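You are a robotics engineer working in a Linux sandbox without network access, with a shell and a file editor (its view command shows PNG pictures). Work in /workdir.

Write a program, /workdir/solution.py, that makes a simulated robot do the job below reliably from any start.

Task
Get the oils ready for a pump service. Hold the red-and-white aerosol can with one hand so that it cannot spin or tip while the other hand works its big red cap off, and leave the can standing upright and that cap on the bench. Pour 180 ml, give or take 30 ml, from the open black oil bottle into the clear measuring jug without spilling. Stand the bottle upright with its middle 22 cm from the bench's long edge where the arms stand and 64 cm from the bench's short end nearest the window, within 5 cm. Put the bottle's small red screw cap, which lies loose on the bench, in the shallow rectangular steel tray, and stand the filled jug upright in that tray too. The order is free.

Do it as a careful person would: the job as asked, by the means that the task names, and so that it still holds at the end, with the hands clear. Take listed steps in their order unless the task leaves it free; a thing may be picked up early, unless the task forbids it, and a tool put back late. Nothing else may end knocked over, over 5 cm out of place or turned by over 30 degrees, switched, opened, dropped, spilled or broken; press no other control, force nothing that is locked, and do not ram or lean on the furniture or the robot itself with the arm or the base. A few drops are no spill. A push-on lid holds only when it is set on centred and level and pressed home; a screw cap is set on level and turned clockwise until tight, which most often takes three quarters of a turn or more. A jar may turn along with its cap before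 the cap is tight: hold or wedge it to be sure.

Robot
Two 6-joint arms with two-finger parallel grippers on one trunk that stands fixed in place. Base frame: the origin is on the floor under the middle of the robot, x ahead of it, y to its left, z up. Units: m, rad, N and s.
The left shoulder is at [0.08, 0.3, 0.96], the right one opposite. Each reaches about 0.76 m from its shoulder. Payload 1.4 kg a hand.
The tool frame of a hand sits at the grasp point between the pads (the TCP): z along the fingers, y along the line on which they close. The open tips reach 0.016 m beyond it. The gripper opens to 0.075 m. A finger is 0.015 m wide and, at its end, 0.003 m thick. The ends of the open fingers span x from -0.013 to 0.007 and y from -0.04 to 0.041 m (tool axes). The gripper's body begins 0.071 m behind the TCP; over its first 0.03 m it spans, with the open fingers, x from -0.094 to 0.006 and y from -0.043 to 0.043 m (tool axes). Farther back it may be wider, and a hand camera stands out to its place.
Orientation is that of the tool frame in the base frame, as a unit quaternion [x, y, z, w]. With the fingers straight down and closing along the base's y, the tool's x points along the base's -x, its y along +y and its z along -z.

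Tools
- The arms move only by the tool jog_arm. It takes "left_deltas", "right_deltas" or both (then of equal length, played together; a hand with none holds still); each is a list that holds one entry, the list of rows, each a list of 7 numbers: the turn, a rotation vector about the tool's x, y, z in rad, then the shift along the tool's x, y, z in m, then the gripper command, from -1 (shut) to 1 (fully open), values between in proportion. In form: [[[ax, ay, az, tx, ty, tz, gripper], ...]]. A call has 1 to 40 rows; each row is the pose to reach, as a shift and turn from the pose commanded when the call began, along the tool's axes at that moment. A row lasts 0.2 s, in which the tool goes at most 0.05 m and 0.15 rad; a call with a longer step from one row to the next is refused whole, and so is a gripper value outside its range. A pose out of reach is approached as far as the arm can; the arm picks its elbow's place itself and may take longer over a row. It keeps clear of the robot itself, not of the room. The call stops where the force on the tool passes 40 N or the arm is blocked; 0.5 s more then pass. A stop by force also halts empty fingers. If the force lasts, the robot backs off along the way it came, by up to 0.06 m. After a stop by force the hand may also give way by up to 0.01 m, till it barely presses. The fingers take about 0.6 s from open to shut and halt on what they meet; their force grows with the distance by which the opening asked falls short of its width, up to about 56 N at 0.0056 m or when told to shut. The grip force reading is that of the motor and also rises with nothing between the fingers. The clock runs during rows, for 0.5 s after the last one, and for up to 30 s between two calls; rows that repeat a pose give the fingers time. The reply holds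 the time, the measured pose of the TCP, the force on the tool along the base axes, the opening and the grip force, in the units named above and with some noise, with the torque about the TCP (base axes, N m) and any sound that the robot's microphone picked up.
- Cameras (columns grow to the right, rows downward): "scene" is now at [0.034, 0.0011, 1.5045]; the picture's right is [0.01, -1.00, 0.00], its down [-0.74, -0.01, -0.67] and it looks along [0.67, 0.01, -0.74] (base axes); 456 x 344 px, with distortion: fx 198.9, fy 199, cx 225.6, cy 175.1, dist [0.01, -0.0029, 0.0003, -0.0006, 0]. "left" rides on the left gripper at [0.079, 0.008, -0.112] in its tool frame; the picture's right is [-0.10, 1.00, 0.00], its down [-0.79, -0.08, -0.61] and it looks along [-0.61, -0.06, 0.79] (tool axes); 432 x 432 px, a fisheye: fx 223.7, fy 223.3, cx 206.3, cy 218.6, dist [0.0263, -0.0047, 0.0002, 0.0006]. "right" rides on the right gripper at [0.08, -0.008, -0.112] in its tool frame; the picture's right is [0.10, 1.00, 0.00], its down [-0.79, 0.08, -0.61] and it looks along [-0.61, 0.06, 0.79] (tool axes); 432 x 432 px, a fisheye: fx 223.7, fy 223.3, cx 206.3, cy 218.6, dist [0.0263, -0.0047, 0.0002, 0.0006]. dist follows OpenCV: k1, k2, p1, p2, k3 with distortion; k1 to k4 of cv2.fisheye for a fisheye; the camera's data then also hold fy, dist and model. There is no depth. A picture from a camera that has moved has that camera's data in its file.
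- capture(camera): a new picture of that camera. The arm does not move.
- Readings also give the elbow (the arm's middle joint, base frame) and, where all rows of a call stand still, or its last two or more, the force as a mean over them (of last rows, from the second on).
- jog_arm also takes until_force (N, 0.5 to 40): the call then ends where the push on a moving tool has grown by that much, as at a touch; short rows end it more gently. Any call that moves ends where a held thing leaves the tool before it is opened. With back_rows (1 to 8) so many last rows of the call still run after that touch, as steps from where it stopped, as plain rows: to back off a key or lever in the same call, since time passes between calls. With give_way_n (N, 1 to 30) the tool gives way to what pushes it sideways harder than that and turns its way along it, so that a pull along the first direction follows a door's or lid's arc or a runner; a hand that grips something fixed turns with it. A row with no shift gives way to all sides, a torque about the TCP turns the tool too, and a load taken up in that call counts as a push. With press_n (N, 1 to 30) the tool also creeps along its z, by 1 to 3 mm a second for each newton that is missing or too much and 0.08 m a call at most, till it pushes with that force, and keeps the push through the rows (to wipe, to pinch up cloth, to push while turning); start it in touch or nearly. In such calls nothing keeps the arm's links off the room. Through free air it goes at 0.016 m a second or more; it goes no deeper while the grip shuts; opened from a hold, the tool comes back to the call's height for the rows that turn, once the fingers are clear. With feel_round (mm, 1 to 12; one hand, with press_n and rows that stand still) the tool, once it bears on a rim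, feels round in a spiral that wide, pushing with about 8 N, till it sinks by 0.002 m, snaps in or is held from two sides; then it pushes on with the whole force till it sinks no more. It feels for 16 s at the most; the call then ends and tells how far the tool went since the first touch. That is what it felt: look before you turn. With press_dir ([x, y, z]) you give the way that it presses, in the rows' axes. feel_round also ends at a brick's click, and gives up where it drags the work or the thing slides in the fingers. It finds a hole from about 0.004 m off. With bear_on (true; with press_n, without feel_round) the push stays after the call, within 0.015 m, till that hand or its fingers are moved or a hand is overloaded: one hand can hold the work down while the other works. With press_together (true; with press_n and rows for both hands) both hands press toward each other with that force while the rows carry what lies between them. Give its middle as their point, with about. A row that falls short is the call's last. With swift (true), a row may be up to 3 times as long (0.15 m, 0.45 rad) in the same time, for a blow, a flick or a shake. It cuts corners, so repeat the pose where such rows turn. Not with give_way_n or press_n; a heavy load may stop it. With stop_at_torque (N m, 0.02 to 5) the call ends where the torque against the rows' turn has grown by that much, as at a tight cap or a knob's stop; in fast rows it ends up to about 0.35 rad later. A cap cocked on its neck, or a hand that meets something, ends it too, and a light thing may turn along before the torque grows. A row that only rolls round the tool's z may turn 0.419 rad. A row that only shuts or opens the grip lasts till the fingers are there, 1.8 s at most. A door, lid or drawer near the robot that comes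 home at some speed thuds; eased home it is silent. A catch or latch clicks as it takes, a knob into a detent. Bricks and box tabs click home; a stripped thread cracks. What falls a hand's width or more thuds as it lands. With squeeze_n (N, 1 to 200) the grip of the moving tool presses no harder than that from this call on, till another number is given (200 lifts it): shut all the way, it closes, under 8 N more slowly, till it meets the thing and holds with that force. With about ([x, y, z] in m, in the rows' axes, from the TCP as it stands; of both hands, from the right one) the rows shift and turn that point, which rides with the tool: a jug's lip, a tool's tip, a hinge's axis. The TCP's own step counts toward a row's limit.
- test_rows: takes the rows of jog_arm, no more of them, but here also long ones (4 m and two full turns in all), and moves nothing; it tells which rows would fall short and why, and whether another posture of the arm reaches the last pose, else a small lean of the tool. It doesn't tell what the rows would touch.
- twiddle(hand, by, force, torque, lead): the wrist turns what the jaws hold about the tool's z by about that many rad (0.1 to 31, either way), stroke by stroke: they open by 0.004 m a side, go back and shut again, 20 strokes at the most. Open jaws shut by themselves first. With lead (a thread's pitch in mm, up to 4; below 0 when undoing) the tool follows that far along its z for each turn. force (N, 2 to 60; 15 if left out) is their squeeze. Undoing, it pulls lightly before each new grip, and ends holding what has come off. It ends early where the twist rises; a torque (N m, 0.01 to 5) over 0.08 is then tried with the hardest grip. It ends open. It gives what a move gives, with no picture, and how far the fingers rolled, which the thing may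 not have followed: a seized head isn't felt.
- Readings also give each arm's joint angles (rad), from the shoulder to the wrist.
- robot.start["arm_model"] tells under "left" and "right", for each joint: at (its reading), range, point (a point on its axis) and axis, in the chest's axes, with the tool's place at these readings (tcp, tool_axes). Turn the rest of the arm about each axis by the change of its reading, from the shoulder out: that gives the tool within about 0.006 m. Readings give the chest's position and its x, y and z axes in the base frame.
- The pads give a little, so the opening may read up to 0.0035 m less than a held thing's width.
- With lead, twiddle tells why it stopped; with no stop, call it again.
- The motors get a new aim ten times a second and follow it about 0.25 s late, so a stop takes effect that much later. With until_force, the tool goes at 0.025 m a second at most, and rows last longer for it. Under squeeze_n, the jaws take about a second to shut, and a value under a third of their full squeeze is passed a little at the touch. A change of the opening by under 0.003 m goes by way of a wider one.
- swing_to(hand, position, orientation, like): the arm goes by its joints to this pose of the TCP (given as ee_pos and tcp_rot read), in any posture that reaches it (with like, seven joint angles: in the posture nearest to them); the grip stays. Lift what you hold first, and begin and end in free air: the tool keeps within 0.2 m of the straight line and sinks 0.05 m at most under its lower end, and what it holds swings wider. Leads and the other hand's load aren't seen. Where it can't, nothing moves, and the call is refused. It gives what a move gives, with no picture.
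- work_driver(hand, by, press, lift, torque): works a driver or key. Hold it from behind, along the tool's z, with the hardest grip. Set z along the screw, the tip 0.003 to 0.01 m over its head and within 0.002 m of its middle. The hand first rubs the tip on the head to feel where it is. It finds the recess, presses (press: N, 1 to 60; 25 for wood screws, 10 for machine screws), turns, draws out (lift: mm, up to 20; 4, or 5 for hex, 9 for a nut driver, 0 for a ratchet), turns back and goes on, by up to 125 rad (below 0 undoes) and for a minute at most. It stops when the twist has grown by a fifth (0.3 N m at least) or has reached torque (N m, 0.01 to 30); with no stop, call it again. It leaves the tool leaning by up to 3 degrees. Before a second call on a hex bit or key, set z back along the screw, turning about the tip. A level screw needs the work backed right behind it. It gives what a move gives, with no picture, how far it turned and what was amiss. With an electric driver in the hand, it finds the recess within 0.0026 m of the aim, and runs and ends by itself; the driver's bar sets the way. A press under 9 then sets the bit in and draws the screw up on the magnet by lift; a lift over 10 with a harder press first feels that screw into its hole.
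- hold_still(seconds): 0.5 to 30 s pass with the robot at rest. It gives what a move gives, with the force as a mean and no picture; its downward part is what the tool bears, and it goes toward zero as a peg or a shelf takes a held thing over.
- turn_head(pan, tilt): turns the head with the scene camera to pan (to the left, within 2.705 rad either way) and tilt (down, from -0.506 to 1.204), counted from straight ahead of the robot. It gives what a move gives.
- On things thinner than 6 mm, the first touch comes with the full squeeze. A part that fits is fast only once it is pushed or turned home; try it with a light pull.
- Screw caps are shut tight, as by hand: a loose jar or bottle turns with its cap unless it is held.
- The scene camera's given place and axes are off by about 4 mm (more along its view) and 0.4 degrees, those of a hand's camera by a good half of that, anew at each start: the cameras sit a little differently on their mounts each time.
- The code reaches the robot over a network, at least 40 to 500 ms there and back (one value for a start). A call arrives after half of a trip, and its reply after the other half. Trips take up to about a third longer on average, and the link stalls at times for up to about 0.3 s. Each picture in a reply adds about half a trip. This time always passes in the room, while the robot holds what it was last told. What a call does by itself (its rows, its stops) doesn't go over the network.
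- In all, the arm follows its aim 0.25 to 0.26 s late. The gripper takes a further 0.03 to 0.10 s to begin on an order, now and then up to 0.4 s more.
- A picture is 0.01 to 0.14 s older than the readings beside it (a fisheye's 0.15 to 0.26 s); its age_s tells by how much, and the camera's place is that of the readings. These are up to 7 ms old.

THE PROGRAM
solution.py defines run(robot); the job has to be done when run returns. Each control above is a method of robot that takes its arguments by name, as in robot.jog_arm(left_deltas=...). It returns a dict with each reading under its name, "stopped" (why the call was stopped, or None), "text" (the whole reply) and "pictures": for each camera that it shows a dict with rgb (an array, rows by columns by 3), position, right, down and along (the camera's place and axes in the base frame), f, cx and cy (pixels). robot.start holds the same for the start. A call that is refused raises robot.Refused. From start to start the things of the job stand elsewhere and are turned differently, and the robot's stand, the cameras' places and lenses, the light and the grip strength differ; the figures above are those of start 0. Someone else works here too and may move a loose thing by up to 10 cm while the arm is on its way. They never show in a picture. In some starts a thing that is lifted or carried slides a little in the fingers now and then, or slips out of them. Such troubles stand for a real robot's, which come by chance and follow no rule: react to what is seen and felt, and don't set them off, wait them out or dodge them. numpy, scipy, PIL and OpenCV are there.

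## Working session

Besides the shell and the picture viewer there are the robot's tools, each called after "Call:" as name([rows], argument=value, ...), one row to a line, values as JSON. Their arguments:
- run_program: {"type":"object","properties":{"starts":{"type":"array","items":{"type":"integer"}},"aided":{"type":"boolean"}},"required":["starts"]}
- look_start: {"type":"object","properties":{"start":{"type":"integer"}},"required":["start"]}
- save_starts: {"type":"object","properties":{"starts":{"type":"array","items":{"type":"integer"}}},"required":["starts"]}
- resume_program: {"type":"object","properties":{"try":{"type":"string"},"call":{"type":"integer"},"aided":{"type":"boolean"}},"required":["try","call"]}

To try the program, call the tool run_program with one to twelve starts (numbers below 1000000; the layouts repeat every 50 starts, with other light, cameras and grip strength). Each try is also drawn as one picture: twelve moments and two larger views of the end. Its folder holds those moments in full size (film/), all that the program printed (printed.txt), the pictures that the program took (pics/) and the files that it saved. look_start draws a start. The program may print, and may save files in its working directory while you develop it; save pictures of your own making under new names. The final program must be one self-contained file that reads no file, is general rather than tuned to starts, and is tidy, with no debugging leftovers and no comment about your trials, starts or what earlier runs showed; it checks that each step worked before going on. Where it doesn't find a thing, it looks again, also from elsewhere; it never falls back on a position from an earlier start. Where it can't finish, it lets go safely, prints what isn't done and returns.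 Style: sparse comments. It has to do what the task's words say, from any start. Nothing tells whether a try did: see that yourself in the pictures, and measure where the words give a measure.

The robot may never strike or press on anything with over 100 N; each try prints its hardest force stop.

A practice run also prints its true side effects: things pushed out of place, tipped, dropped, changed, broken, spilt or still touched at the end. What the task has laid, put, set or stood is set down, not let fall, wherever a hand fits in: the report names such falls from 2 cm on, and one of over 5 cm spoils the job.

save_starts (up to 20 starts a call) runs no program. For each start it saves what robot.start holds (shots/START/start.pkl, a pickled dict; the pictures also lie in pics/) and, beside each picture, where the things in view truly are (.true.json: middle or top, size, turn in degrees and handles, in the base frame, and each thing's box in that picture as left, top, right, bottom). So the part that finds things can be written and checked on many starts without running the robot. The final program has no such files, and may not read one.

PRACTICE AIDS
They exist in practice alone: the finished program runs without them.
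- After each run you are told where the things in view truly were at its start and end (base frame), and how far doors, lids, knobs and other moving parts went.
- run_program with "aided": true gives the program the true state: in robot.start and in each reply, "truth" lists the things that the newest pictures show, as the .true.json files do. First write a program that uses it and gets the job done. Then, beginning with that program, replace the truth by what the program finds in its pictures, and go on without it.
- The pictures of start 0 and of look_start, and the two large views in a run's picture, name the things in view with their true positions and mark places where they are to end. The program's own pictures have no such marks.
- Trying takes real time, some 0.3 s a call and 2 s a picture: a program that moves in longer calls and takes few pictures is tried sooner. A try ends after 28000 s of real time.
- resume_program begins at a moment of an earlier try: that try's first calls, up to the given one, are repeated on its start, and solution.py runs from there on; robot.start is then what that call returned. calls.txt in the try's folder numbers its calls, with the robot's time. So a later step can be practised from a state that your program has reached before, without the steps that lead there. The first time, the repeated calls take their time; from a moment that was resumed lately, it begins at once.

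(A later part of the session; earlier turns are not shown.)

```bash
cd /workdir; cat dev/src/h_arm.py dev/src/i_look.py
```

```text
# ---------------------------------------------------------------- arm control

class Arm:
    """Drives one soft arm to true poses, allowing for its joint offsets, friction and load."""
    STICK = np.array([0.003, 0.01, 0.006, 0.006, 0.005, 0.004])
    DROOP = 0.13

    def __init__(self, job, side):
        self.job, self.side = job, side
        self.opening, self.clearance, self.load = OPEN, OPEN, 0.
        self.held, self.hold, self.lost, self.slid, self.way = None, np.eye(4), False, 0., None
        self.resync()

    def resync(self):
        """Takes the hand to hang from its command by its load alone."""
        q, self.aim = ik(self.side, self.read), self.pose
        self.command = fk(self.side, q - self.load * sag(self.side, q, self.centre(self.aim)))
        self.trim, self.drag = np.zeros(6), np.zeros(6)

    @property
    def read(self):
        return pose(self.job.now[self.side + '_ee_pos'], Rotation.from_quat(self.job.now[self.side + '_tcp_rot']).as_matrix())

    @property
    def q(self):
        raw, mirror = self.job.now[self.side + '_joint angles'], -1 if self.side == 'left' else 1
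        return np.array([mirror * raw[0], raw[1], raw[3], raw[4], mirror * (raw[5] - np.pi / 2), mirror * raw[6]])

    @property
    def pose(self):
        return self.job.calibration.correct(self.side, self.q, self.read)

    @property
    def width(self):
        return self.job.now[self.side + '_grip_width']

    @property
    def gripping(self):
        return self.held is not None and not self.lost and self.width > 0.0012

    def slip(self, drop):
        """Notes that the held thing hangs lower in the fingers by so much."""
        self.hold, self.slid = self.hold @ pose(-drop * UP, np.eye(3)), self.slid + drop

    def centre(self, tools):
        return apply(tools @ self.hold, 0.07 * UP[None])[..., 0, :]

    def hand(self):
        return hand_balls(self.opening) if self.held is None else laden(self.held.kind, self.hold, self.width)

    def balls(self):
        return arm_balls(self.side, ik(self.side, self.pose), self.hand())

    def heed(self, reply, commands):
        self.job.now, self.command, stop = reply, commands[-1], reply['stopped']
        note_move(self, commands)  #D
        'out of reach' in reply['text'] and note('SHORT', reply['text'][reply['text'].index('out of reach'):][:150], ik(self.side, self.pose))  #D
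        if not stop and 'out of reach' in reply['text'] and np.linalg.norm(offset(self.pose, self.aim)[:3]) > 0.015:
            OUT_OF_REACH[self.side].append(ik(self.side, self.pose))
            stop = 'its aim is out of reach'
        if stop:
            self.resync()
            other = self.job.other(self)
            self.lost |= 'left the tool' in stop and (other.held is None or other.gripping)
            raise Trouble(f'the {self.side} arm was stopped: {stop}')

    def jog(self, commands):
        commands = np.concatenate([line(a, b, 0.048, 0.145) for a, b in zip([self.command, *commands], commands)])
        for part in np.array_split(commands, 1 + (len(commands) - 1) // 40):
            local = np.linalg.inv(self.command) @ part
            rows = np.c_[rotvec(local[:, :3, :3]), local[:, :3, 3], np.full(len(part), 2 * self.opening / OPEN - 1)]
            self.heed(self.job.robot.jog_arm(**{self.side + '_deltas': [rows.tolist()]}), part)

    def swing(self, command):
        try:
            reply = self.job.robot.swing_to(hand=self.side, position=command[:3, 3].tolist(), like=list(self.job.now[self.side + '_joint angles']),
                                            orientation=Rotation.from_matrix(command[:3, :3]).as_quat().tolist())
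        except self.job.robot.Refused:
            note('SWING REFUSED', traceback.format_exc()[-200:])  #D
            return self.jog([command])
        self.heed(reply, command[None])

    def anchor(self):
        """Sets the command anew, since rows count from one that the robot itself may have shifted."""
        self.swing(self.command)

    def play(self, path, load=None):
        """Follows true poses, one a row, while the load that is allowed for goes over to the given one."""
        side, q = self.side, ik(self.side, path)
        loads = np.linspace(self.load, self.load if load is None else load, len(path) + 1)[1:]
        readings = q - self.job.calibration.offsets(side)
        motors = readings - loads[:, None] * sag(side, q, self.centre(path)) + self.trim
        for motor, step in zip(motors, np.diff(q, axis=0, prepend=ik(side, self.aim)[None])):
            self.drag = np.clip(self.drag + step, -np.maximum(self.STICK, -self.drag), np.maximum(self.STICK, self.drag))
            motor += self.drag
        commands = fk(side, np.clip(motors, LOW, HIGH))
        self.aim, self.load = path[-1], loads[-1]
        # jog_arm takes a loaded hand that droops far from its command for blocked.
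        if self.load and np.linalg.norm(offset(fk(side, readings[-1]), commands[-1])[3:]) > self.DROOP:
            for command in commands[::-2][::-1]:
                self.swing(command)
        else:
            self.jog(commands)

    def follow(self, legs):
        """Eases along each leg in turn."""
        path, last = [], self.aim
        for leg in legs:
            first, final = line(last, leg[0], 0.012, 0.04), line(leg[-2] if len(leg) > 1 else last, leg[-1], 0.008, 0.03)
            path += [final] if len(leg) == 1 else [first, leg[1:-1], final]
            last = leg[-1]
        self.play(np.concatenate(path))

    def slide(self, goal, step=0.008, load=None):
        self.play(line(self.aim, goal, step, 0.04), load)

    def wait(self, rows=2, load=None):
        self.play(np.array([self.aim] * rows), load)

    def settle(self, tolerance=0.0015, tries=3):
        """Trims away what the hand is off its aim, and tells whether it got there."""
        for _ in range(tries):
            error = offset(self.pose, self.aim)
            if np.linalg.norm(error[:3]) < tolerance and np.linalg.norm(error[3:]) < 10 * tolerance:
                break
            self.trim = np.clip(self.trim + ik(self.side, self.aim) - ik(self.side, self.pose), -0.06, 0.06)
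            self.wait()
        return np.linalg.norm(offset(self.pose, self.aim)[:3]) < 0.01

    def jaws(self, opening):
        if opening != self.opening:
            self.opening = opening
            self.wait(4)



# ---------------------------------------------------------------- keeping track of the bench

# How well a thing must fit a picture where it is expected, and anywhere else.
LEAST = {'can': 0.22, 'open can': 0.19, 'big cap': 0.22, 'small cap': 0.24, 'bottle': 0.21, 'jug': 0.23, 'tray': 0.25}
PLAIN = {'can': 0.3, 'open can': 0.29, 'big cap': 0.32, 'small cap': 0.42, 'bottle': 0.32, 'jug': 0.33, 'tray': 0.5}
SLIDE = 0.022
GLANCES = (0, 0.4, -0.4, 0.8, -0.8)


class Lookout:
    """Knows where the things are, and moves the arms about to keep it so."""

    def __init__(self, robot):
        self.robot, self.now = robot, robot.start
        self.calibration = Calibration()
        self.arms = {side: Arm(self, side) for side in SIDES}
        self.things, self.clutter = {}, []
        self.votes, self.alarms, self.misses = np.zeros(len(JUG_TURNS)), set(), Counter()

    def other(self, arm):
        return self.arms[SIDES[arm.side == 'left']]

    def holder(self, name):
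        return next((arm for arm in self.arms.values() if arm.held is not None and arm.held is self.things.get(name)), None)

    def standing(self, without=None):
        return [thing for name, thing in self.things.items() if thing is not without and not self.holder(name)]

    def space(self, arm, without=None):
        return Space(self.standing(without) + self.clutter, self.other(arm).balls())

    def in_tray(self, thing, margin=0.):
        tray = self.things.get('tray')
        return tray not in (None, thing) and (np.abs((thing.at - tray.at) @ turn(2, tray.yaw))[:2] < np.array([TRAY_X, TRAY_Y]) - margin).all()

    def travel(self, arm, goal):
        arm.follow(self.space(arm).route(arm.side, arm.aim, goal, arm.hand(), arm.held is not None))
        error = offset(arm.pose, arm.aim)
        if np.linalg.norm(error[:3]) > 0.018 or np.linalg.norm(error[3:]) > 0.06:
            note('DRIFT', error)  #D
            arm.anchor()

    def park(self, arm):
        rest = fk(arm.side, [1.1 if arm.side == 'left' else -1.1, -0.3, 1.7, 0.9, 0, 0])
        if arm.held is None and np.abs(offset(arm.aim, rest)).max() > 0.05:
            arm.trim = np.zeros(6)
            self.travel(arm, rest)

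    def vantages(self, arm, point, azimuths, ranges, elevations, steeper=0.2):
        """Hand poses whose camera sees a point a little below the fingertips, and how good each is."""
        azimuth, distance, elevation = grid(azimuths, ranges, elevations).T
        eyes = point - distance[:, None] * aimed(azimuth, elevation)[..., 2]
        R = aimed(azimuth, elevation + steeper)
        poses = pose(eyes - R @ CAMERA_ON_HAND, R)
        score = self.space(arm).rate(arm.side, poses[:, None], arm.hand(), 0.05)
        sight = eyes[:, None] + (point - eyes)[:, None] * np.linspace(0, 0.9, 12)[:, None]
        others = Space([thing for thing in self.standing() if apart(thing.at, point) > 0.02 and thing.kind != 'tray'])
        return poses, np.where(score > 0.01, score - 0.5 * np.maximum(0.05 - others.gap(sight, 0), 0), -1)

    def overlook(self, arm, point, azimuth, elevation=0.75, distance=0.27):
        azimuths = azimuth + np.linspace(-1.2, 1.2, 13)
        ranges, elevations = [0.27, 0.32, 0.38], [0.5, 0.65, 0.8, 0.95]
        poses, score = self.vantages(arm, point, azimuths, ranges, elevations)
        score -= np.abs(grid(azimuths, ranges, elevations) - [azimuth, distance, elevation]) @ [0.015, 0.05, 0.02]
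        if score.max() < -0.5:
            raise Cramped('no place to look from')
        note('overlook', *grid(azimuths, ranges, elevations)[score.argmax()])  #D
        self.travel(arm, poses[score.argmax()])
        arm.wait(1)

    def snap(self, arm=None, subject=None):
        """A picture from a hand's camera, or from the head's, with what the robot itself covers of it."""
        camera = arm.side if arm else 'scene'
        reply = self.robot.capture(camera=camera)
        view = View(reply['pictures'][camera])
        if arm:
            view.T = self.calibration.hand_camera(camera, arm.q, view.read)
            view.free = view.without([apply(view.T @ np.linalg.inv(view.read) @ arm.read, part) for part in hand_solids(arm.width)])
        else:
            view.T = self.calibration.scene_camera(view.read)
        for each in self.arms.values():
            if each is not arm:
                view.covers += arm_solids(each.side, ik(each.side, each.pose), each.width)
            if each.held not in (None, subject):
                view.covers.append(apply(each.pose @ each.hold, skin(each.held.kind)))
        note_view(self, camera, reply, view)  #D
        return view

    def solids(self, without=None):
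        return [apply(thing.frame, skin(thing.kind)) for thing in self.standing(without) if thing.kind not in ('jug', 'tray')]

    def sight(self, view, thing):
        far = np.linalg.norm(thing.middle - view.eye) + 0.03
        return Sight(view, [cover for cover in view.covers + self.solids(thing) if np.linalg.norm(cover.mean(0) - view.eye) < far])

    def bench_map(self):
        """The bench's top as the head's camera saw it at the start, and where it was in view."""
        self.scene.T = self.calibration.scene_camera(self.scene.read)
        known = (PLANE[..., 0] > self.edge + 0.01) & (PLANE[..., 0] < self.edge + 0.9) & (PLANE[..., 1] > self.end + 0.02) & self.scene.inside(PLANE)
        return sample(log_grey(self.scene.rgb), self.scene.project(PLANE), cv2.INTER_CUBIC), known

    def register(self, arm, view):
        """Aligns a hand's picture with the bench's map and learns the arm's errors from it."""
        bench, known = self.bench_map()
        free, view.free = view.free, view.without(view.covers + self.solids())
        found = self.calibration.count(arm.side) > 1 and align(view, view.T, bench, known, self.scene.eye)
        found = found or align(view, align_roughly(view, bench, known), bench, known, self.scene.eye)
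        view.free = free
        if not found:
            note('register failed')  #D
            return False
        note('register', offset(view.T, found[0]) * [1, 1, 1, .0573, .0573, .0573])  #D
        before = self.calibration.offsets(arm.side).copy()
        self.calibration.add(arm.side, arm.q, view.read, found[0], found[1], found[2] @ np.kron(np.eye(2), self.scene.T[:3, :3]))
        arm.aim = fk(arm.side, ik(arm.side, arm.aim) + self.calibration.offsets(arm.side) - before)
        view.T = self.calibration.hand_camera(arm.side, arm.q, view.read)
        LOG[-1]['T'] = view.T  #D
        return True

    def vacant(self, thing, places):
        """The places on the bench where no other thing stands."""
        others = Space([other for other in self.standing(thing) if other.kind != 'tray'])
        room = 0.015 if thing.kind == 'tray' else 0.6 * BLOCKS[thing.kind][0, 2:5].max()
        return places[(others.gap(places[:, None], room) > 0) & (places[:, 0] > self.edge)]

    def candidates(self, view, thing):
        """Where in the arms' reach the head's camera sees something like this thing."""
        pitch = PITCH[thing.kind]
        places = grid(np.arange(self.edge + 0.02, self.edge + 0.37, pitch), np.arange(-0.55, 0.55, pitch), [BENCH_Z])
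        finds = Sight(view, view.covers + self.solids(thing)).search(thing, self.vacant(thing, places), 4)
        note('candidates', thing.kind, *[told(find) for find in finds])  #D
        return [find.thing for find in finds if find.quality > LEAST[thing.kind]]

    def track(self, sight, thing, lift=0.):
        """The thing's best fit: near its place, or else as far off as someone may have moved it."""
        def around(radius):
            steps = grid(*[np.arange(-radius, radius + 1e-6, PITCH[thing.kind])] * 2, [0])
            return thing.at + steps[np.linalg.norm(steps, axis=1) <= radius]

        find = sight.search(thing, around(0.02), 2)[0] if thing.kind == 'jug' else sight.refine(thing, 0.006, lift)
        if find.quality < LEAST[thing.kind] + 0.15:
            far = sight.search(thing, self.vacant(thing, around(0.135)))[0]
            note('   far', told(far))  #D
            if far.share > 0.5 and far.quality > find.quality + 0.04:
                return far
        return find

    def lean_votes(self, strength):
        self.votes = strength * np.exp(-(wrap(JUG_TURNS - self.things['jug'].yaw) / 0.15) ** 2)

    def vote(self, sight, at):
        """Adds a view's say on which way the jug is turned, and tells whether that is settled."""
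        jug, self.votes = self.things['jug'], self.votes + sight.jug_turn(at)
        jug.yaw = JUG_TURNS[self.votes.argmax()]
        return self.votes.max() - self.votes[np.abs(wrap(JUG_TURNS - jug.yaw)) > 0.4].max() > 0.3

    def update(self, view, thing, trust, lift=0.):
        """Takes a thing's place from a view, as far as that is trusted. Tells whether it is 'there', 'moved', 'missing' or 'hidden'."""
        sight = self.sight(view, thing)
        if not lift:
            thing.at[2] = BENCH_Z + TRAY_FLOOR * self.in_tray(thing)
        if sight.match(sight.cues(thing), thing.frame[None], 0.002)[1, 0] < (0.3 if trust == 1 else 0.55):
            return 'hidden'
        find = self.track(sight, thing, lift)
        note('  ', thing.kind, told(find), 'shift', find.thing.at - thing.at, 'trust', trust)  #D
        shift, twist = find.thing.at - thing.at, wrap(find.thing.yaw - thing.yaw, np.pi)
        moved_off = np.linalg.norm(shift) > 0.025 or abs(twist) > 0.4
        least = (PLAIN if moved_off else LEAST)[thing.kind]
        if find.quality < least:
            return 'missing' if trust == 1 or find.quality < 0.6 * least or moved_off and thing.kind == 'jug' else 'hidden'
        if moved_off and not trust and (view.fisheye or thing in self.alarms):
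            return 'missing'
        share = 1 if moved_off or trust == 1 else trust * min((find.quality - least) / 0.25, 1)
        thing.at, thing.yaw = thing.at + share * shift, thing.yaw + share * twist
        if moved_off and thing.kind == 'jug':
            self.lean_votes(0.1)
        if moved_off or trust:
            settled = trust > 0 and (thing.kind != 'jug' or self.in_tray(thing, 0.04) or self.vote(sight, find.thing.at))
            thing.sure = settled and (trust == 1 or not moved_off)
        return 'moved' if moved_off else 'there'

    def review(self, arm, focus=None, head=True):
        """Looks over the bench with a hand's camera and the head's; tells whether all is as it was thought to be."""
        view = self.snap(arm)
        trust = 0.5 * (arm.held is None and self.register(arm, view))
        reach = min(0.45, 3.5 * (view.eye[2] - BENCH_Z))
        states = {thing: self.update(view, thing, 1 if thing is focus else trust) if thing is focus or np.linalg.norm(thing.middle - view.eye) < reach else 'hidden'
                  for thing in self.standing()}
        unclear = [thing for thing, state in states.items() if state in ('hidden', 'missing') and thing is not focus]
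        if head and unclear:
            view = self.snap()
            states.update({thing: state for thing in unclear if (state := self.update(view, thing, 0)) != 'hidden'})
        if states.get(focus) == 'hidden':
            states[focus] = 'missing'
        missing = {thing for thing, state in states.items() if state == 'missing' and (thing is focus or thing not in self.alarms)}
        self.alarms |= missing | {thing for thing, state in states.items() if state == 'moved'}
        for thing in missing:
            thing.sure = False
        note('review', *[f'{t.kind}:{s}' for t, s in states.items() if s in ('moved', 'missing')])  #D
        return not missing and 'moved' not in states.values()

    def confirm(self, arm, thing):
        """A close look that refines a thing's place as this hand sees it."""
        state = self.update(self.snap(arm), thing, 1, 0.004)
        thing.sure &= state == 'there'
        return state == 'there'

    def reseat(self, arm, cameras, play):
        """Finds how a held thing sits in the fingers, where it has some play and may have slid or swung; tells whether it was seen."""
        thing = arm.held
        cues, sigma, slides = cues_of(thing), np.array([play, play, 0.008, 0.001, 0.001]), np.linspace(0, 0.08, 5)
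        if thing.kind == 'jug' and thing.oil:
            cues, sigma, slides = cues + [replace(JUG_MARKS, weight=0.25)], np.array([0.001, 0.001, 0.005, 0.06, 0.06]), [0, 0.01, 0.02]
        elif thing.kind in ('jug', 'small cap'):
            self.snap(arm)  #D
            return False
        elif thing.kind == 'bottle':
            cameras = cameras + [None] * (None not in cameras)
            if arm.width < 0.045:
                drop = NECK - np.linalg.inv(arm.hold)[2, 3]
                arm.slip(drop * (drop > SLIDE))
                slides = [arm.slid]
        frame, pinch = arm.pose @ arm.hold, np.linalg.inv(arm.hold)[:3, 3]
        sights = [self.sight(self.snap(camera, thing), replace(thing, at=frame[:3, 3])) for camera in cameras]

        def seats(x):
            R = rot(np.c_[x[:, 3:], np.zeros(len(x))])
            return pose(x[:, :3] + pinch - R @ pinch, R)

        def match(x, sharp):
            return sum(sight.match(cues, frame @ seats(x), sharp) for sight in sights)

        def merit(x, sharp):
            slid = arm.slid - x[:, 2]
            beyond = np.abs(slid - np.clip(slid, -0.01, slides[-1] + 0.01))
            return match(x, sharp)[0] - 0.005 * np.minimum(np.square(x / sigma), [9, 9, 7, 9, 9]).sum(1) - 20 * beyond

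        starts = [0.] + [arm.slid - slide for slide in slides if abs(arm.slid - slide) > 0.005]
        fits = np.array([climb(merit, [0, 0, start, 0, 0], sigma, 0.007) for start in starts])
        best = fits[[merit(fits, 0.001).argmax()]]
        note('spot', thing.kind, best[0], *[told2(sight, cues, frame @ seats(best)) for sight in sights], merit(fits, 0.001))  #D
        if Find(thing, *match(best, 0.001)[:, 0]).quality < 0.88 * LEAST[thing.kind]:
            return False
        arm.hold, arm.slid = arm.hold @ seats(best)[0], arm.slid - best[0, 2]
        return True

    def check_hold(self, arm, cameras, play):
        seen = self.reseat(arm, cameras, play)
        if arm.slid > SLIDE:
            raise Trouble(f'the {arm.held.kind} has slid in the fingers')
        return seen

    def locate(self, thing, free):
        """Looks for a thing with the free hands: at its last place from several sides, then wherever the head's camera sees its like."""
        def seen():
            arm = min(free, key=lambda arm: apart(BASE[arm.side], thing.at))
            if len(free) == 2:
                self.park(self.other(arm))
            for azimuth in np.array([0, -1.3, 0.9, -0.6]) * np.sign(BASE[arm.side][1]):
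                try:
                    self.overlook(arm, thing.middle, azimuth, 0.85)
                except Cramped:
                    continue
                before = self.votes
                self.review(arm, thing, head=False)
                if thing.sure or (azimuth and self.votes is before):
                    break
            return thing.sure

        if seen():
            return True
        last = thing.at, thing.yaw
        for arm in free:
            self.park(arm)
        for guess in self.candidates(self.snap(), thing):
            thing.at, thing.yaw = guess.at, guess.yaw
            if apart(guess.at, last[0]) > 0.03 and seen():
                return True
        thing.at, thing.yaw = last
        return False

    def clear_doubts(self, needed=None):
        free = [arm for arm in self.arms.values() if arm.held is None]
        for thing in self.standing():
            if free and not thing.sure and (thing is needed or self.misses[thing] < 3):
                self.misses[thing] = 0 if self.locate(thing, free) else self.misses[thing] + 1
                thing.sure or note('NOT FOUND', thing.kind)  #D
            if thing is needed and not thing.sure:
                raise Trouble(f'the {thing.kind} was not found')

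    def measure_bench(self):
        views = self.scene, self.aside
        for view in views:
            view.T = self.calibration.scene_camera(view.read)
        self.edge = bench_edge(self.scene)
        self.end = np.mean([bench_end(view, self.edge) for view in views])
        self.goal = np.array([self.edge + 0.22, self.end + 0.64, BENCH_Z])
        note('edges', np.array([self.edge - TRUTH.get('edge', 0), self.end - TRUTH.get('end', 0)]))  #D

    def look_about(self):
        """Finds the bench's edges and, roughly, the things, with the head's camera."""
        self.now = self.robot.turn_head(pan=-0.5, tilt=0.95)
        self.now = self.robot.hold_still(seconds=0.5)
        self.aside = self.snap()
        self.now = self.robot.turn_head(pan=0, tilt=1.0)
        self.now = self.robot.hold_still(seconds=0.5)
        views = [self.snap() for _ in range(3)]
        scene = self.scene = views[-1]
        scene.rgb = np.mean([view.rgb for view in views], 0)
        self.measure_bench()
        self.things = {}
        for kind in ('can', 'bottle', 'small cap', 'tray', 'jug'):
            guesses = self.candidates(scene, Thing(kind, self.goal))
            if not guesses:
                raise Trouble(f'the {kind} was not found')
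            self.things[kind] = guesses[0]
        scene.free = scene.without(scene.covers + self.solids())

    def calibrate(self, arm):
        sign = np.sign(BASE[arm.side][1])
        for y, azimuth in ((0.3, 0), (0.06, -1.3), (0.08, -0.3), (0.3, 0.7), (0.2, -0.8), (0.4, -0.3), (0.15, 0.3)):
            self.overlook(arm, np.array([self.edge + 0.17, sign * y, BENCH_Z + 0.06]), sign * azimuth, 0.85, 0.33)
            self.review(arm, head=False)
            if self.calibration.count(arm.side) >= 4:
                break
        self.park(arm)
        if self.calibration.count(arm.side) < 2:
            raise Trouble(f"the {arm.side} hand's pictures do not match the bench")

    def survey(self):
        self.look_about()
        self.clutter = [Thing('clutter', np.array([self.edge, 0, BENCH_Z]))]
        for arm in self.arms.values():
            self.calibrate(arm)
        self.measure_bench()
        self.clear_doubts()
        far = np.max([thing.at for thing in self.things.values()], 0)
        self.clutter = [Thing('clutter', np.array([far[0] + 0.17, 0, BENCH_Z])), Thing('clutter', np.array([0, far[1] + 0.2, BENCH_Z]), np.pi / 2)]
```

```bash
cd /workdir; cat dev/src/j_hand.py
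```

```text
# ---------------------------------------------------------------- picking up and setting down

WEIGHT = {'can': 3.4, 'open can': 3.3, 'bottle': 4.6, 'jug': 1.45, 'small cap': 0., 'big cap': 0.}
ML_WEIGHT = 0.0086
CARRY = 0.02


def spots_round(centre, radii):
    steps = np.vstack([[0, 0, 0]] + [r * heading(AZIMUTHS[::4]) for r in radii])
    return np.r_[centre[:2], BENCH_Z] + steps, np.linalg.norm(steps, axis=1)


def frames_at(spots, merit, yaws):
    return pose(spots[:, None], turn(2, yaws)).reshape(-1, 4, 4), np.repeat(merit, len(yaws))


def approaches(tools, ways):
    return np.stack([moved(tools, -back * ways) for back in (1, 0.5, 0)] + [moved(tools, 0.04 * UP)], 1)


class Handler(Lookout):
    @property
    def poured(self):
        return millilitres(self.things['jug'].oil) if 'jug' in self.things else 0.

    def weight(self, thing):
        return WEIGHT[thing.kind] + ML_WEIGHT * self.poured * {'bottle': -1, 'jug': 1}.get(thing.kind, 0)

    def choose_grip(self, thing, grips, sides, need, usable=None, like=None):
        """The best arm and grip with enough clearance; usable tells how well one serves what follows."""
        paths, hand = approaches(thing.frame @ grips.poses, grips.ways @ thing.frame[:3, :3].T), hand_balls(grips.opening)
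        scores = np.array([self.space(self.arms[side], thing).rate(side, paths, hand) + grips.merit - 0.01 * i for i, side in enumerate(sides)])
        if like is not None:
            scores -= 0.004 * np.linalg.norm(grips.poses[:, :3, 2] - grips.poses[like, :3, 2], axis=1)
        best = need, None
        for i, k in np.array(np.unravel_index(np.argsort(-scores, None), scores.shape)).T:
            if scores[i, k] <= best[0]:
                break
            score = min(scores[i, k], usable(self.arms[sides[i]], k)) if usable else scores[i, k]
            if score > best[0]:
                best = score, (self.arms[sides[i]], k)
        note('grip', thing.kind, best[0], best[1] and (best[1][0].side, best[1][1]))  #D
        return best[1]

    def pick(self, thing, grips, sides, need, usable=None):
        for glance in GLANCES:
            self.clear_doubts(thing)
            choice = self.choose_grip(thing, grips, sides, need, usable)
            if choice is None:
                raise Cramped(f'no room to take the {thing.kind}')
            arm, k = choice
            self.park(self.other(arm))
            arm.opening = arm.clearance = grips.opening
            self.overlook(arm, thing.middle, thing.yaw + bearing(grips.poses[k, :3, 2]) + glance)
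            choice = self.review(arm, thing) and self.choose_grip(thing, grips, [arm.side], need - 0.003, usable, k)
            if choice and self.reach(arm, thing, grips, choice[1]) and self.lift(arm, thing, grips, choice[1]):
                return arm
        raise Trouble(f'the {thing.kind} is not where it was seen')

    def reach(self, arm, thing, grips, k):
        """Brings the open fingers round a thing; gives up as soon as something is found to have moved."""
        def stage(back):
            return moved(thing.frame @ grips.poses[k], -back * thing.frame[:3, :3] @ grips.ways[k])

        self.travel(arm, stage(1))
        start = arm.aim
        for back in (0.45, 0):
            if not arm.settle():
                raise Trouble(f'the hand did not get to the {thing.kind}')
            arm.wait(1)
            if not self.confirm(arm, thing):
                arm.slide(start, 0.012)
                return False
            if back:
                arm.slide(stage(1))
            arm.way = grips.ways[k] @ grips.poses[k, :3, :3]
            arm.slide(stage(back))
        if not arm.settle(0.003, 1):
            thing.sure = False
            raise Trouble(f'the hand met something at the {thing.kind}')
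        return True

    def lift(self, arm, thing, grips, k):
        """Shuts the fingers and lifts a little. What slides in them is put down again for a better grip."""
        arm.jaws(0.)
        note('closed', thing.kind, arm.width)  #D
        if abs(arm.width - grips.width) > grips.tolerance:
            thing.sure = False
            raise Trouble(f'the fingers missed the {thing.kind}')
        nominal = np.linalg.inv(grips.poses[k])
        arm.held, arm.lost, arm.slid = thing, False, 0.
        arm.hold = moved(nominal, (np.linalg.inv(arm.pose) @ thing.frame - nominal)[:3, 3] * [1, 0, 1])
        arm.aim = thing.frame @ np.linalg.inv(arm.hold)
        self.heave(arm)
        seen = self.reseat(arm, [arm], 0.003)
        if arm.slid > 0.01 or (thing.kind == 'can' and not seen):
            self.set_down(arm, thing.frame)
        return arm.held is thing

    def heave(self, arm):
        arm.slide(moved(arm.aim, 0.01 * UP), 0.002, load=self.weight(arm.held))
        arm.slide(moved(arm.aim, (CARRY - 0.01) * UP), 0.005)
        arm.settle(0.004, 2)

    def let_go(self, arm):
        arm.held, arm.load = None, 0.
        arm.jaws(arm.clearance)
        way, arm.way = arm.way, None
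        arm.aim = moved(arm.aim, np.clip((arm.pose - arm.aim)[2, 3], 0, 0.02) * UP)
        arm.slide(moved(arm.aim, -arm.aim[:3, :3] @ way), 0.012)
        arm.anchor()
        arm.trim = np.zeros(6)

    def place_scores(self, arm, thing, frames, hold, way, opening):
        tools, space = frames @ np.linalg.inv(hold), self.space(arm, thing)
        score = space.rate(arm.side, approaches(tools, tools[:, :3, :3] @ way), hand_balls(opening))
        some = score > -0.02
        score[some] = np.minimum(score[some], 0.16 * score[some].clip(0) + space.gap(apply(frames[some], skin(thing.kind)), 0))
        return score

    def usable(self, thing, grips, options, bonus):
        """A rating of grips by the best place that each lets the thing be set down in."""
        def rate(arm, k):
            T, (frames, merit) = grips.poses[k], options()
            return (self.place_scores(arm, thing, frames, np.linalg.inv(T), grips.ways[k] @ T[:3, :3], grips.opening) + merit).max() + bonus
        return rate

    def hover(self, arm, goal):
        """Goes to a pose above the place, and tells whether the bench and the held thing are as expected."""
        foot = arm.hold[:3, 3]
        self.travel(arm, goal)
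        # A hand that stays above its aim rests on the thing, which must have slid.
        if (arm.pose - arm.aim)[2, 3] > 0.022:
            drop = (arm.pose @ arm.hold)[2, 3] - BENCH_Z
            note('RESTS', drop)  #D
            arm.slip(drop)
            arm.slide(moved(arm.aim, drop * UP))
            return False
        arm.settle(0.002)
        self.reseat(arm, [arm], 0.004)
        return self.review(arm) and np.linalg.norm(arm.hold[:3, 3] - foot) < 0.012

    def bring(self, arm, options):
        """Carries the held thing to just above the best of the frames that options gives with their merits, and gives that frame."""
        thing = arm.held
        if self.weight(thing) and not arm.load:
            self.heave(arm)
        for _ in range(4):
            frames, merit = options()
            if not len(frames):
                raise Cramped(f'no room to set the {thing.kind} down')
            frame = frames[merit.argmax()]
            note('place', thing.kind, merit.max(), frame[:3, 3])  #D
            tool = frame @ np.linalg.inv(arm.hold)
            high = moved(tool, min(arm.aim[2, 3] - tool[2, 3], 0.17) * UP)
            stops = [high] * int(high[2, 3] > tool[2, 3] + 0.1 and self.space(arm).rate(arm.side, high[None, None], arm.hand())[0] > 0.01)
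            rim = (TRAY_H - TRAY_FLOOR) * self.in_tray(replace(thing, at=frame[:3, 3]))
            if all(self.hover(arm, stop) for stop in stops + [moved(tool, (CARRY + rim) * UP)]):
                return frame
            self.clear_doubts()
        raise Trouble(f'the place for the {thing.kind} could not be made sure of')

    def place(self, arm, options):
        def roomy():
            frames, merit = options()
            score = self.place_scores(arm, arm.held, frames, arm.hold, arm.way, arm.clearance)
            return frames[score >= -0.01], (score + merit)[score >= -0.01]

        frame, tray = self.bring(arm, roomy), self.things['tray']
        into_tray = self.in_tray(replace(arm.held, at=frame[:3, 3]))
        if into_tray:
            find = Sight(self.snap(arm)).refine(tray, 0.006, 0.004)
            note('   tray from above', told(find), find.thing.at - tray.at)  #D
            frame = moved(frame, (find.quality > 1.2 * LEAST['tray']) * np.clip(find.thing.at - tray.at, -0.008, 0.008) * [1, 1, 0])
            arm.slide(moved(frame @ np.linalg.inv(arm.hold), 0.035 * UP))
            arm.settle(0.002, 2)
        self.set_down(arm, frame, 0.011 if into_tray else np.inf)

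    def lower(self, arm, frame, most=np.inf):
        """Lowers the held thing onto a frame until it stands, which may be no more than a given height too high."""
        thing, tool = arm.held, frame @ np.linalg.inv(arm.hold)
        arm.slide(moved(tool, 0.012 * UP))
        arm.settle(0.002, 2 * (most == np.inf))
        arm.slide(moved(tool, -0.003 * UP), 0.004)
        arm.wait(3, load=0.)
        self.snap(arm)  #D
        # With its load no longer allowed for, the hand sinks below its aim unless the thing stands.
        while (arm.aim - arm.pose)[2, 3] > 0.004 and (tool - arm.aim)[2, 3] < arm.slid + 0.02:
            note('DEEPER')  #D
            arm.slide(moved(arm.aim, -0.008 * UP), 0.004)
        if not -0.008 < (arm.pose - arm.aim)[2, 3] < most:
            arm.slide(moved(tool, 0.045 * UP), 0.004, load=self.weight(thing))
            raise Trouble(f'the {thing.kind} did not come to stand')

    def set_down(self, arm, frame, most=np.inf):
        thing = arm.held
        self.lower(arm, frame, most)
        strain = (arm.pose - arm.aim)[2, 3]
        if strain > 0.006:
            arm.slide(moved(arm.aim, (strain - 0.003) * UP), 0.004)
        thing.at, thing.yaw, thing.sure = frame[:3, 3].copy(), bearing(frame[:3, 0]), True
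        if thing.kind == 'jug':
            self.lean_votes(0.5)
        self.let_go(arm)
        self.snap(arm)  #D

    def free_places(self, thing, arm):
        """Bare spots on the bench within an arm's reach, out of the way of all that is still to be done."""
        others = self.standing(thing) + [self.things['can']]
        ys = [other.at[1] for other in others]
        spots = grid(self.edge + np.arange(0.06, 0.3, 0.03), np.arange(min(ys) - 0.1, max(ys) + 0.05, 0.03), [BENCH_Z])
        space = Space(others + self.clutter, self.other(arm).balls())
        room = np.minimum(space.gap(spots[:, None], CAN_R), np.linalg.norm(spots - self.goal, axis=1) - 0.13)
        bench, _ = self.bench_map()
        contrast = cv2.dilate(np.abs(blur(bench, 1) - blur(bench, 12)), cv2.getStructuringElement(cv2.MORPH_ELLIPSE, (41, 41)))
        room -= 0.3 * np.maximum(sample(contrast, ((spots - PLANE[0, 0]) / RES)[:, [1, 0]]) - 0.25, 0)
        room -= np.array([self.in_tray(replace(thing, at=spot)) for spot in spots])
        room -= 2 * np.maximum(np.linalg.norm((spots - BASE[arm.side])[:, :2], axis=1) - 0.55, 0)
        room -= 0.7 * np.maximum(spots[:, 1] - 0.1, 0) * (thing.kind != 'big cap')
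        best = np.argsort(-room)[:32]
        return frames_at(spots[best], 0.4 * (np.minimum(room[best], 0.1) - 0.1), AZIMUTHS[::2])

    def recover(self):
        """Takes note of what has slipped out of a hand, and takes the empty hands away."""
        for arm in self.arms.values():
            if arm.held is not None and not arm.gripping:
                thing, frame = arm.held, arm.pose @ arm.hold
                thing.at, thing.yaw, thing.sure = np.r_[frame[:2, 3], BENCH_Z], bearing(frame[:3, 0]), False
                if thing.kind == 'jug':
                    self.lean_votes(0.1)
                arm.held, arm.load = None, 0.
                arm.resync()
        for arm in self.arms.values():
            if arm.held is None and arm.way is not None:
                self.let_go(arm)
        for arm in self.arms.values():
            if arm.held is None:
                self.park(arm)
            arm.anchor()
```

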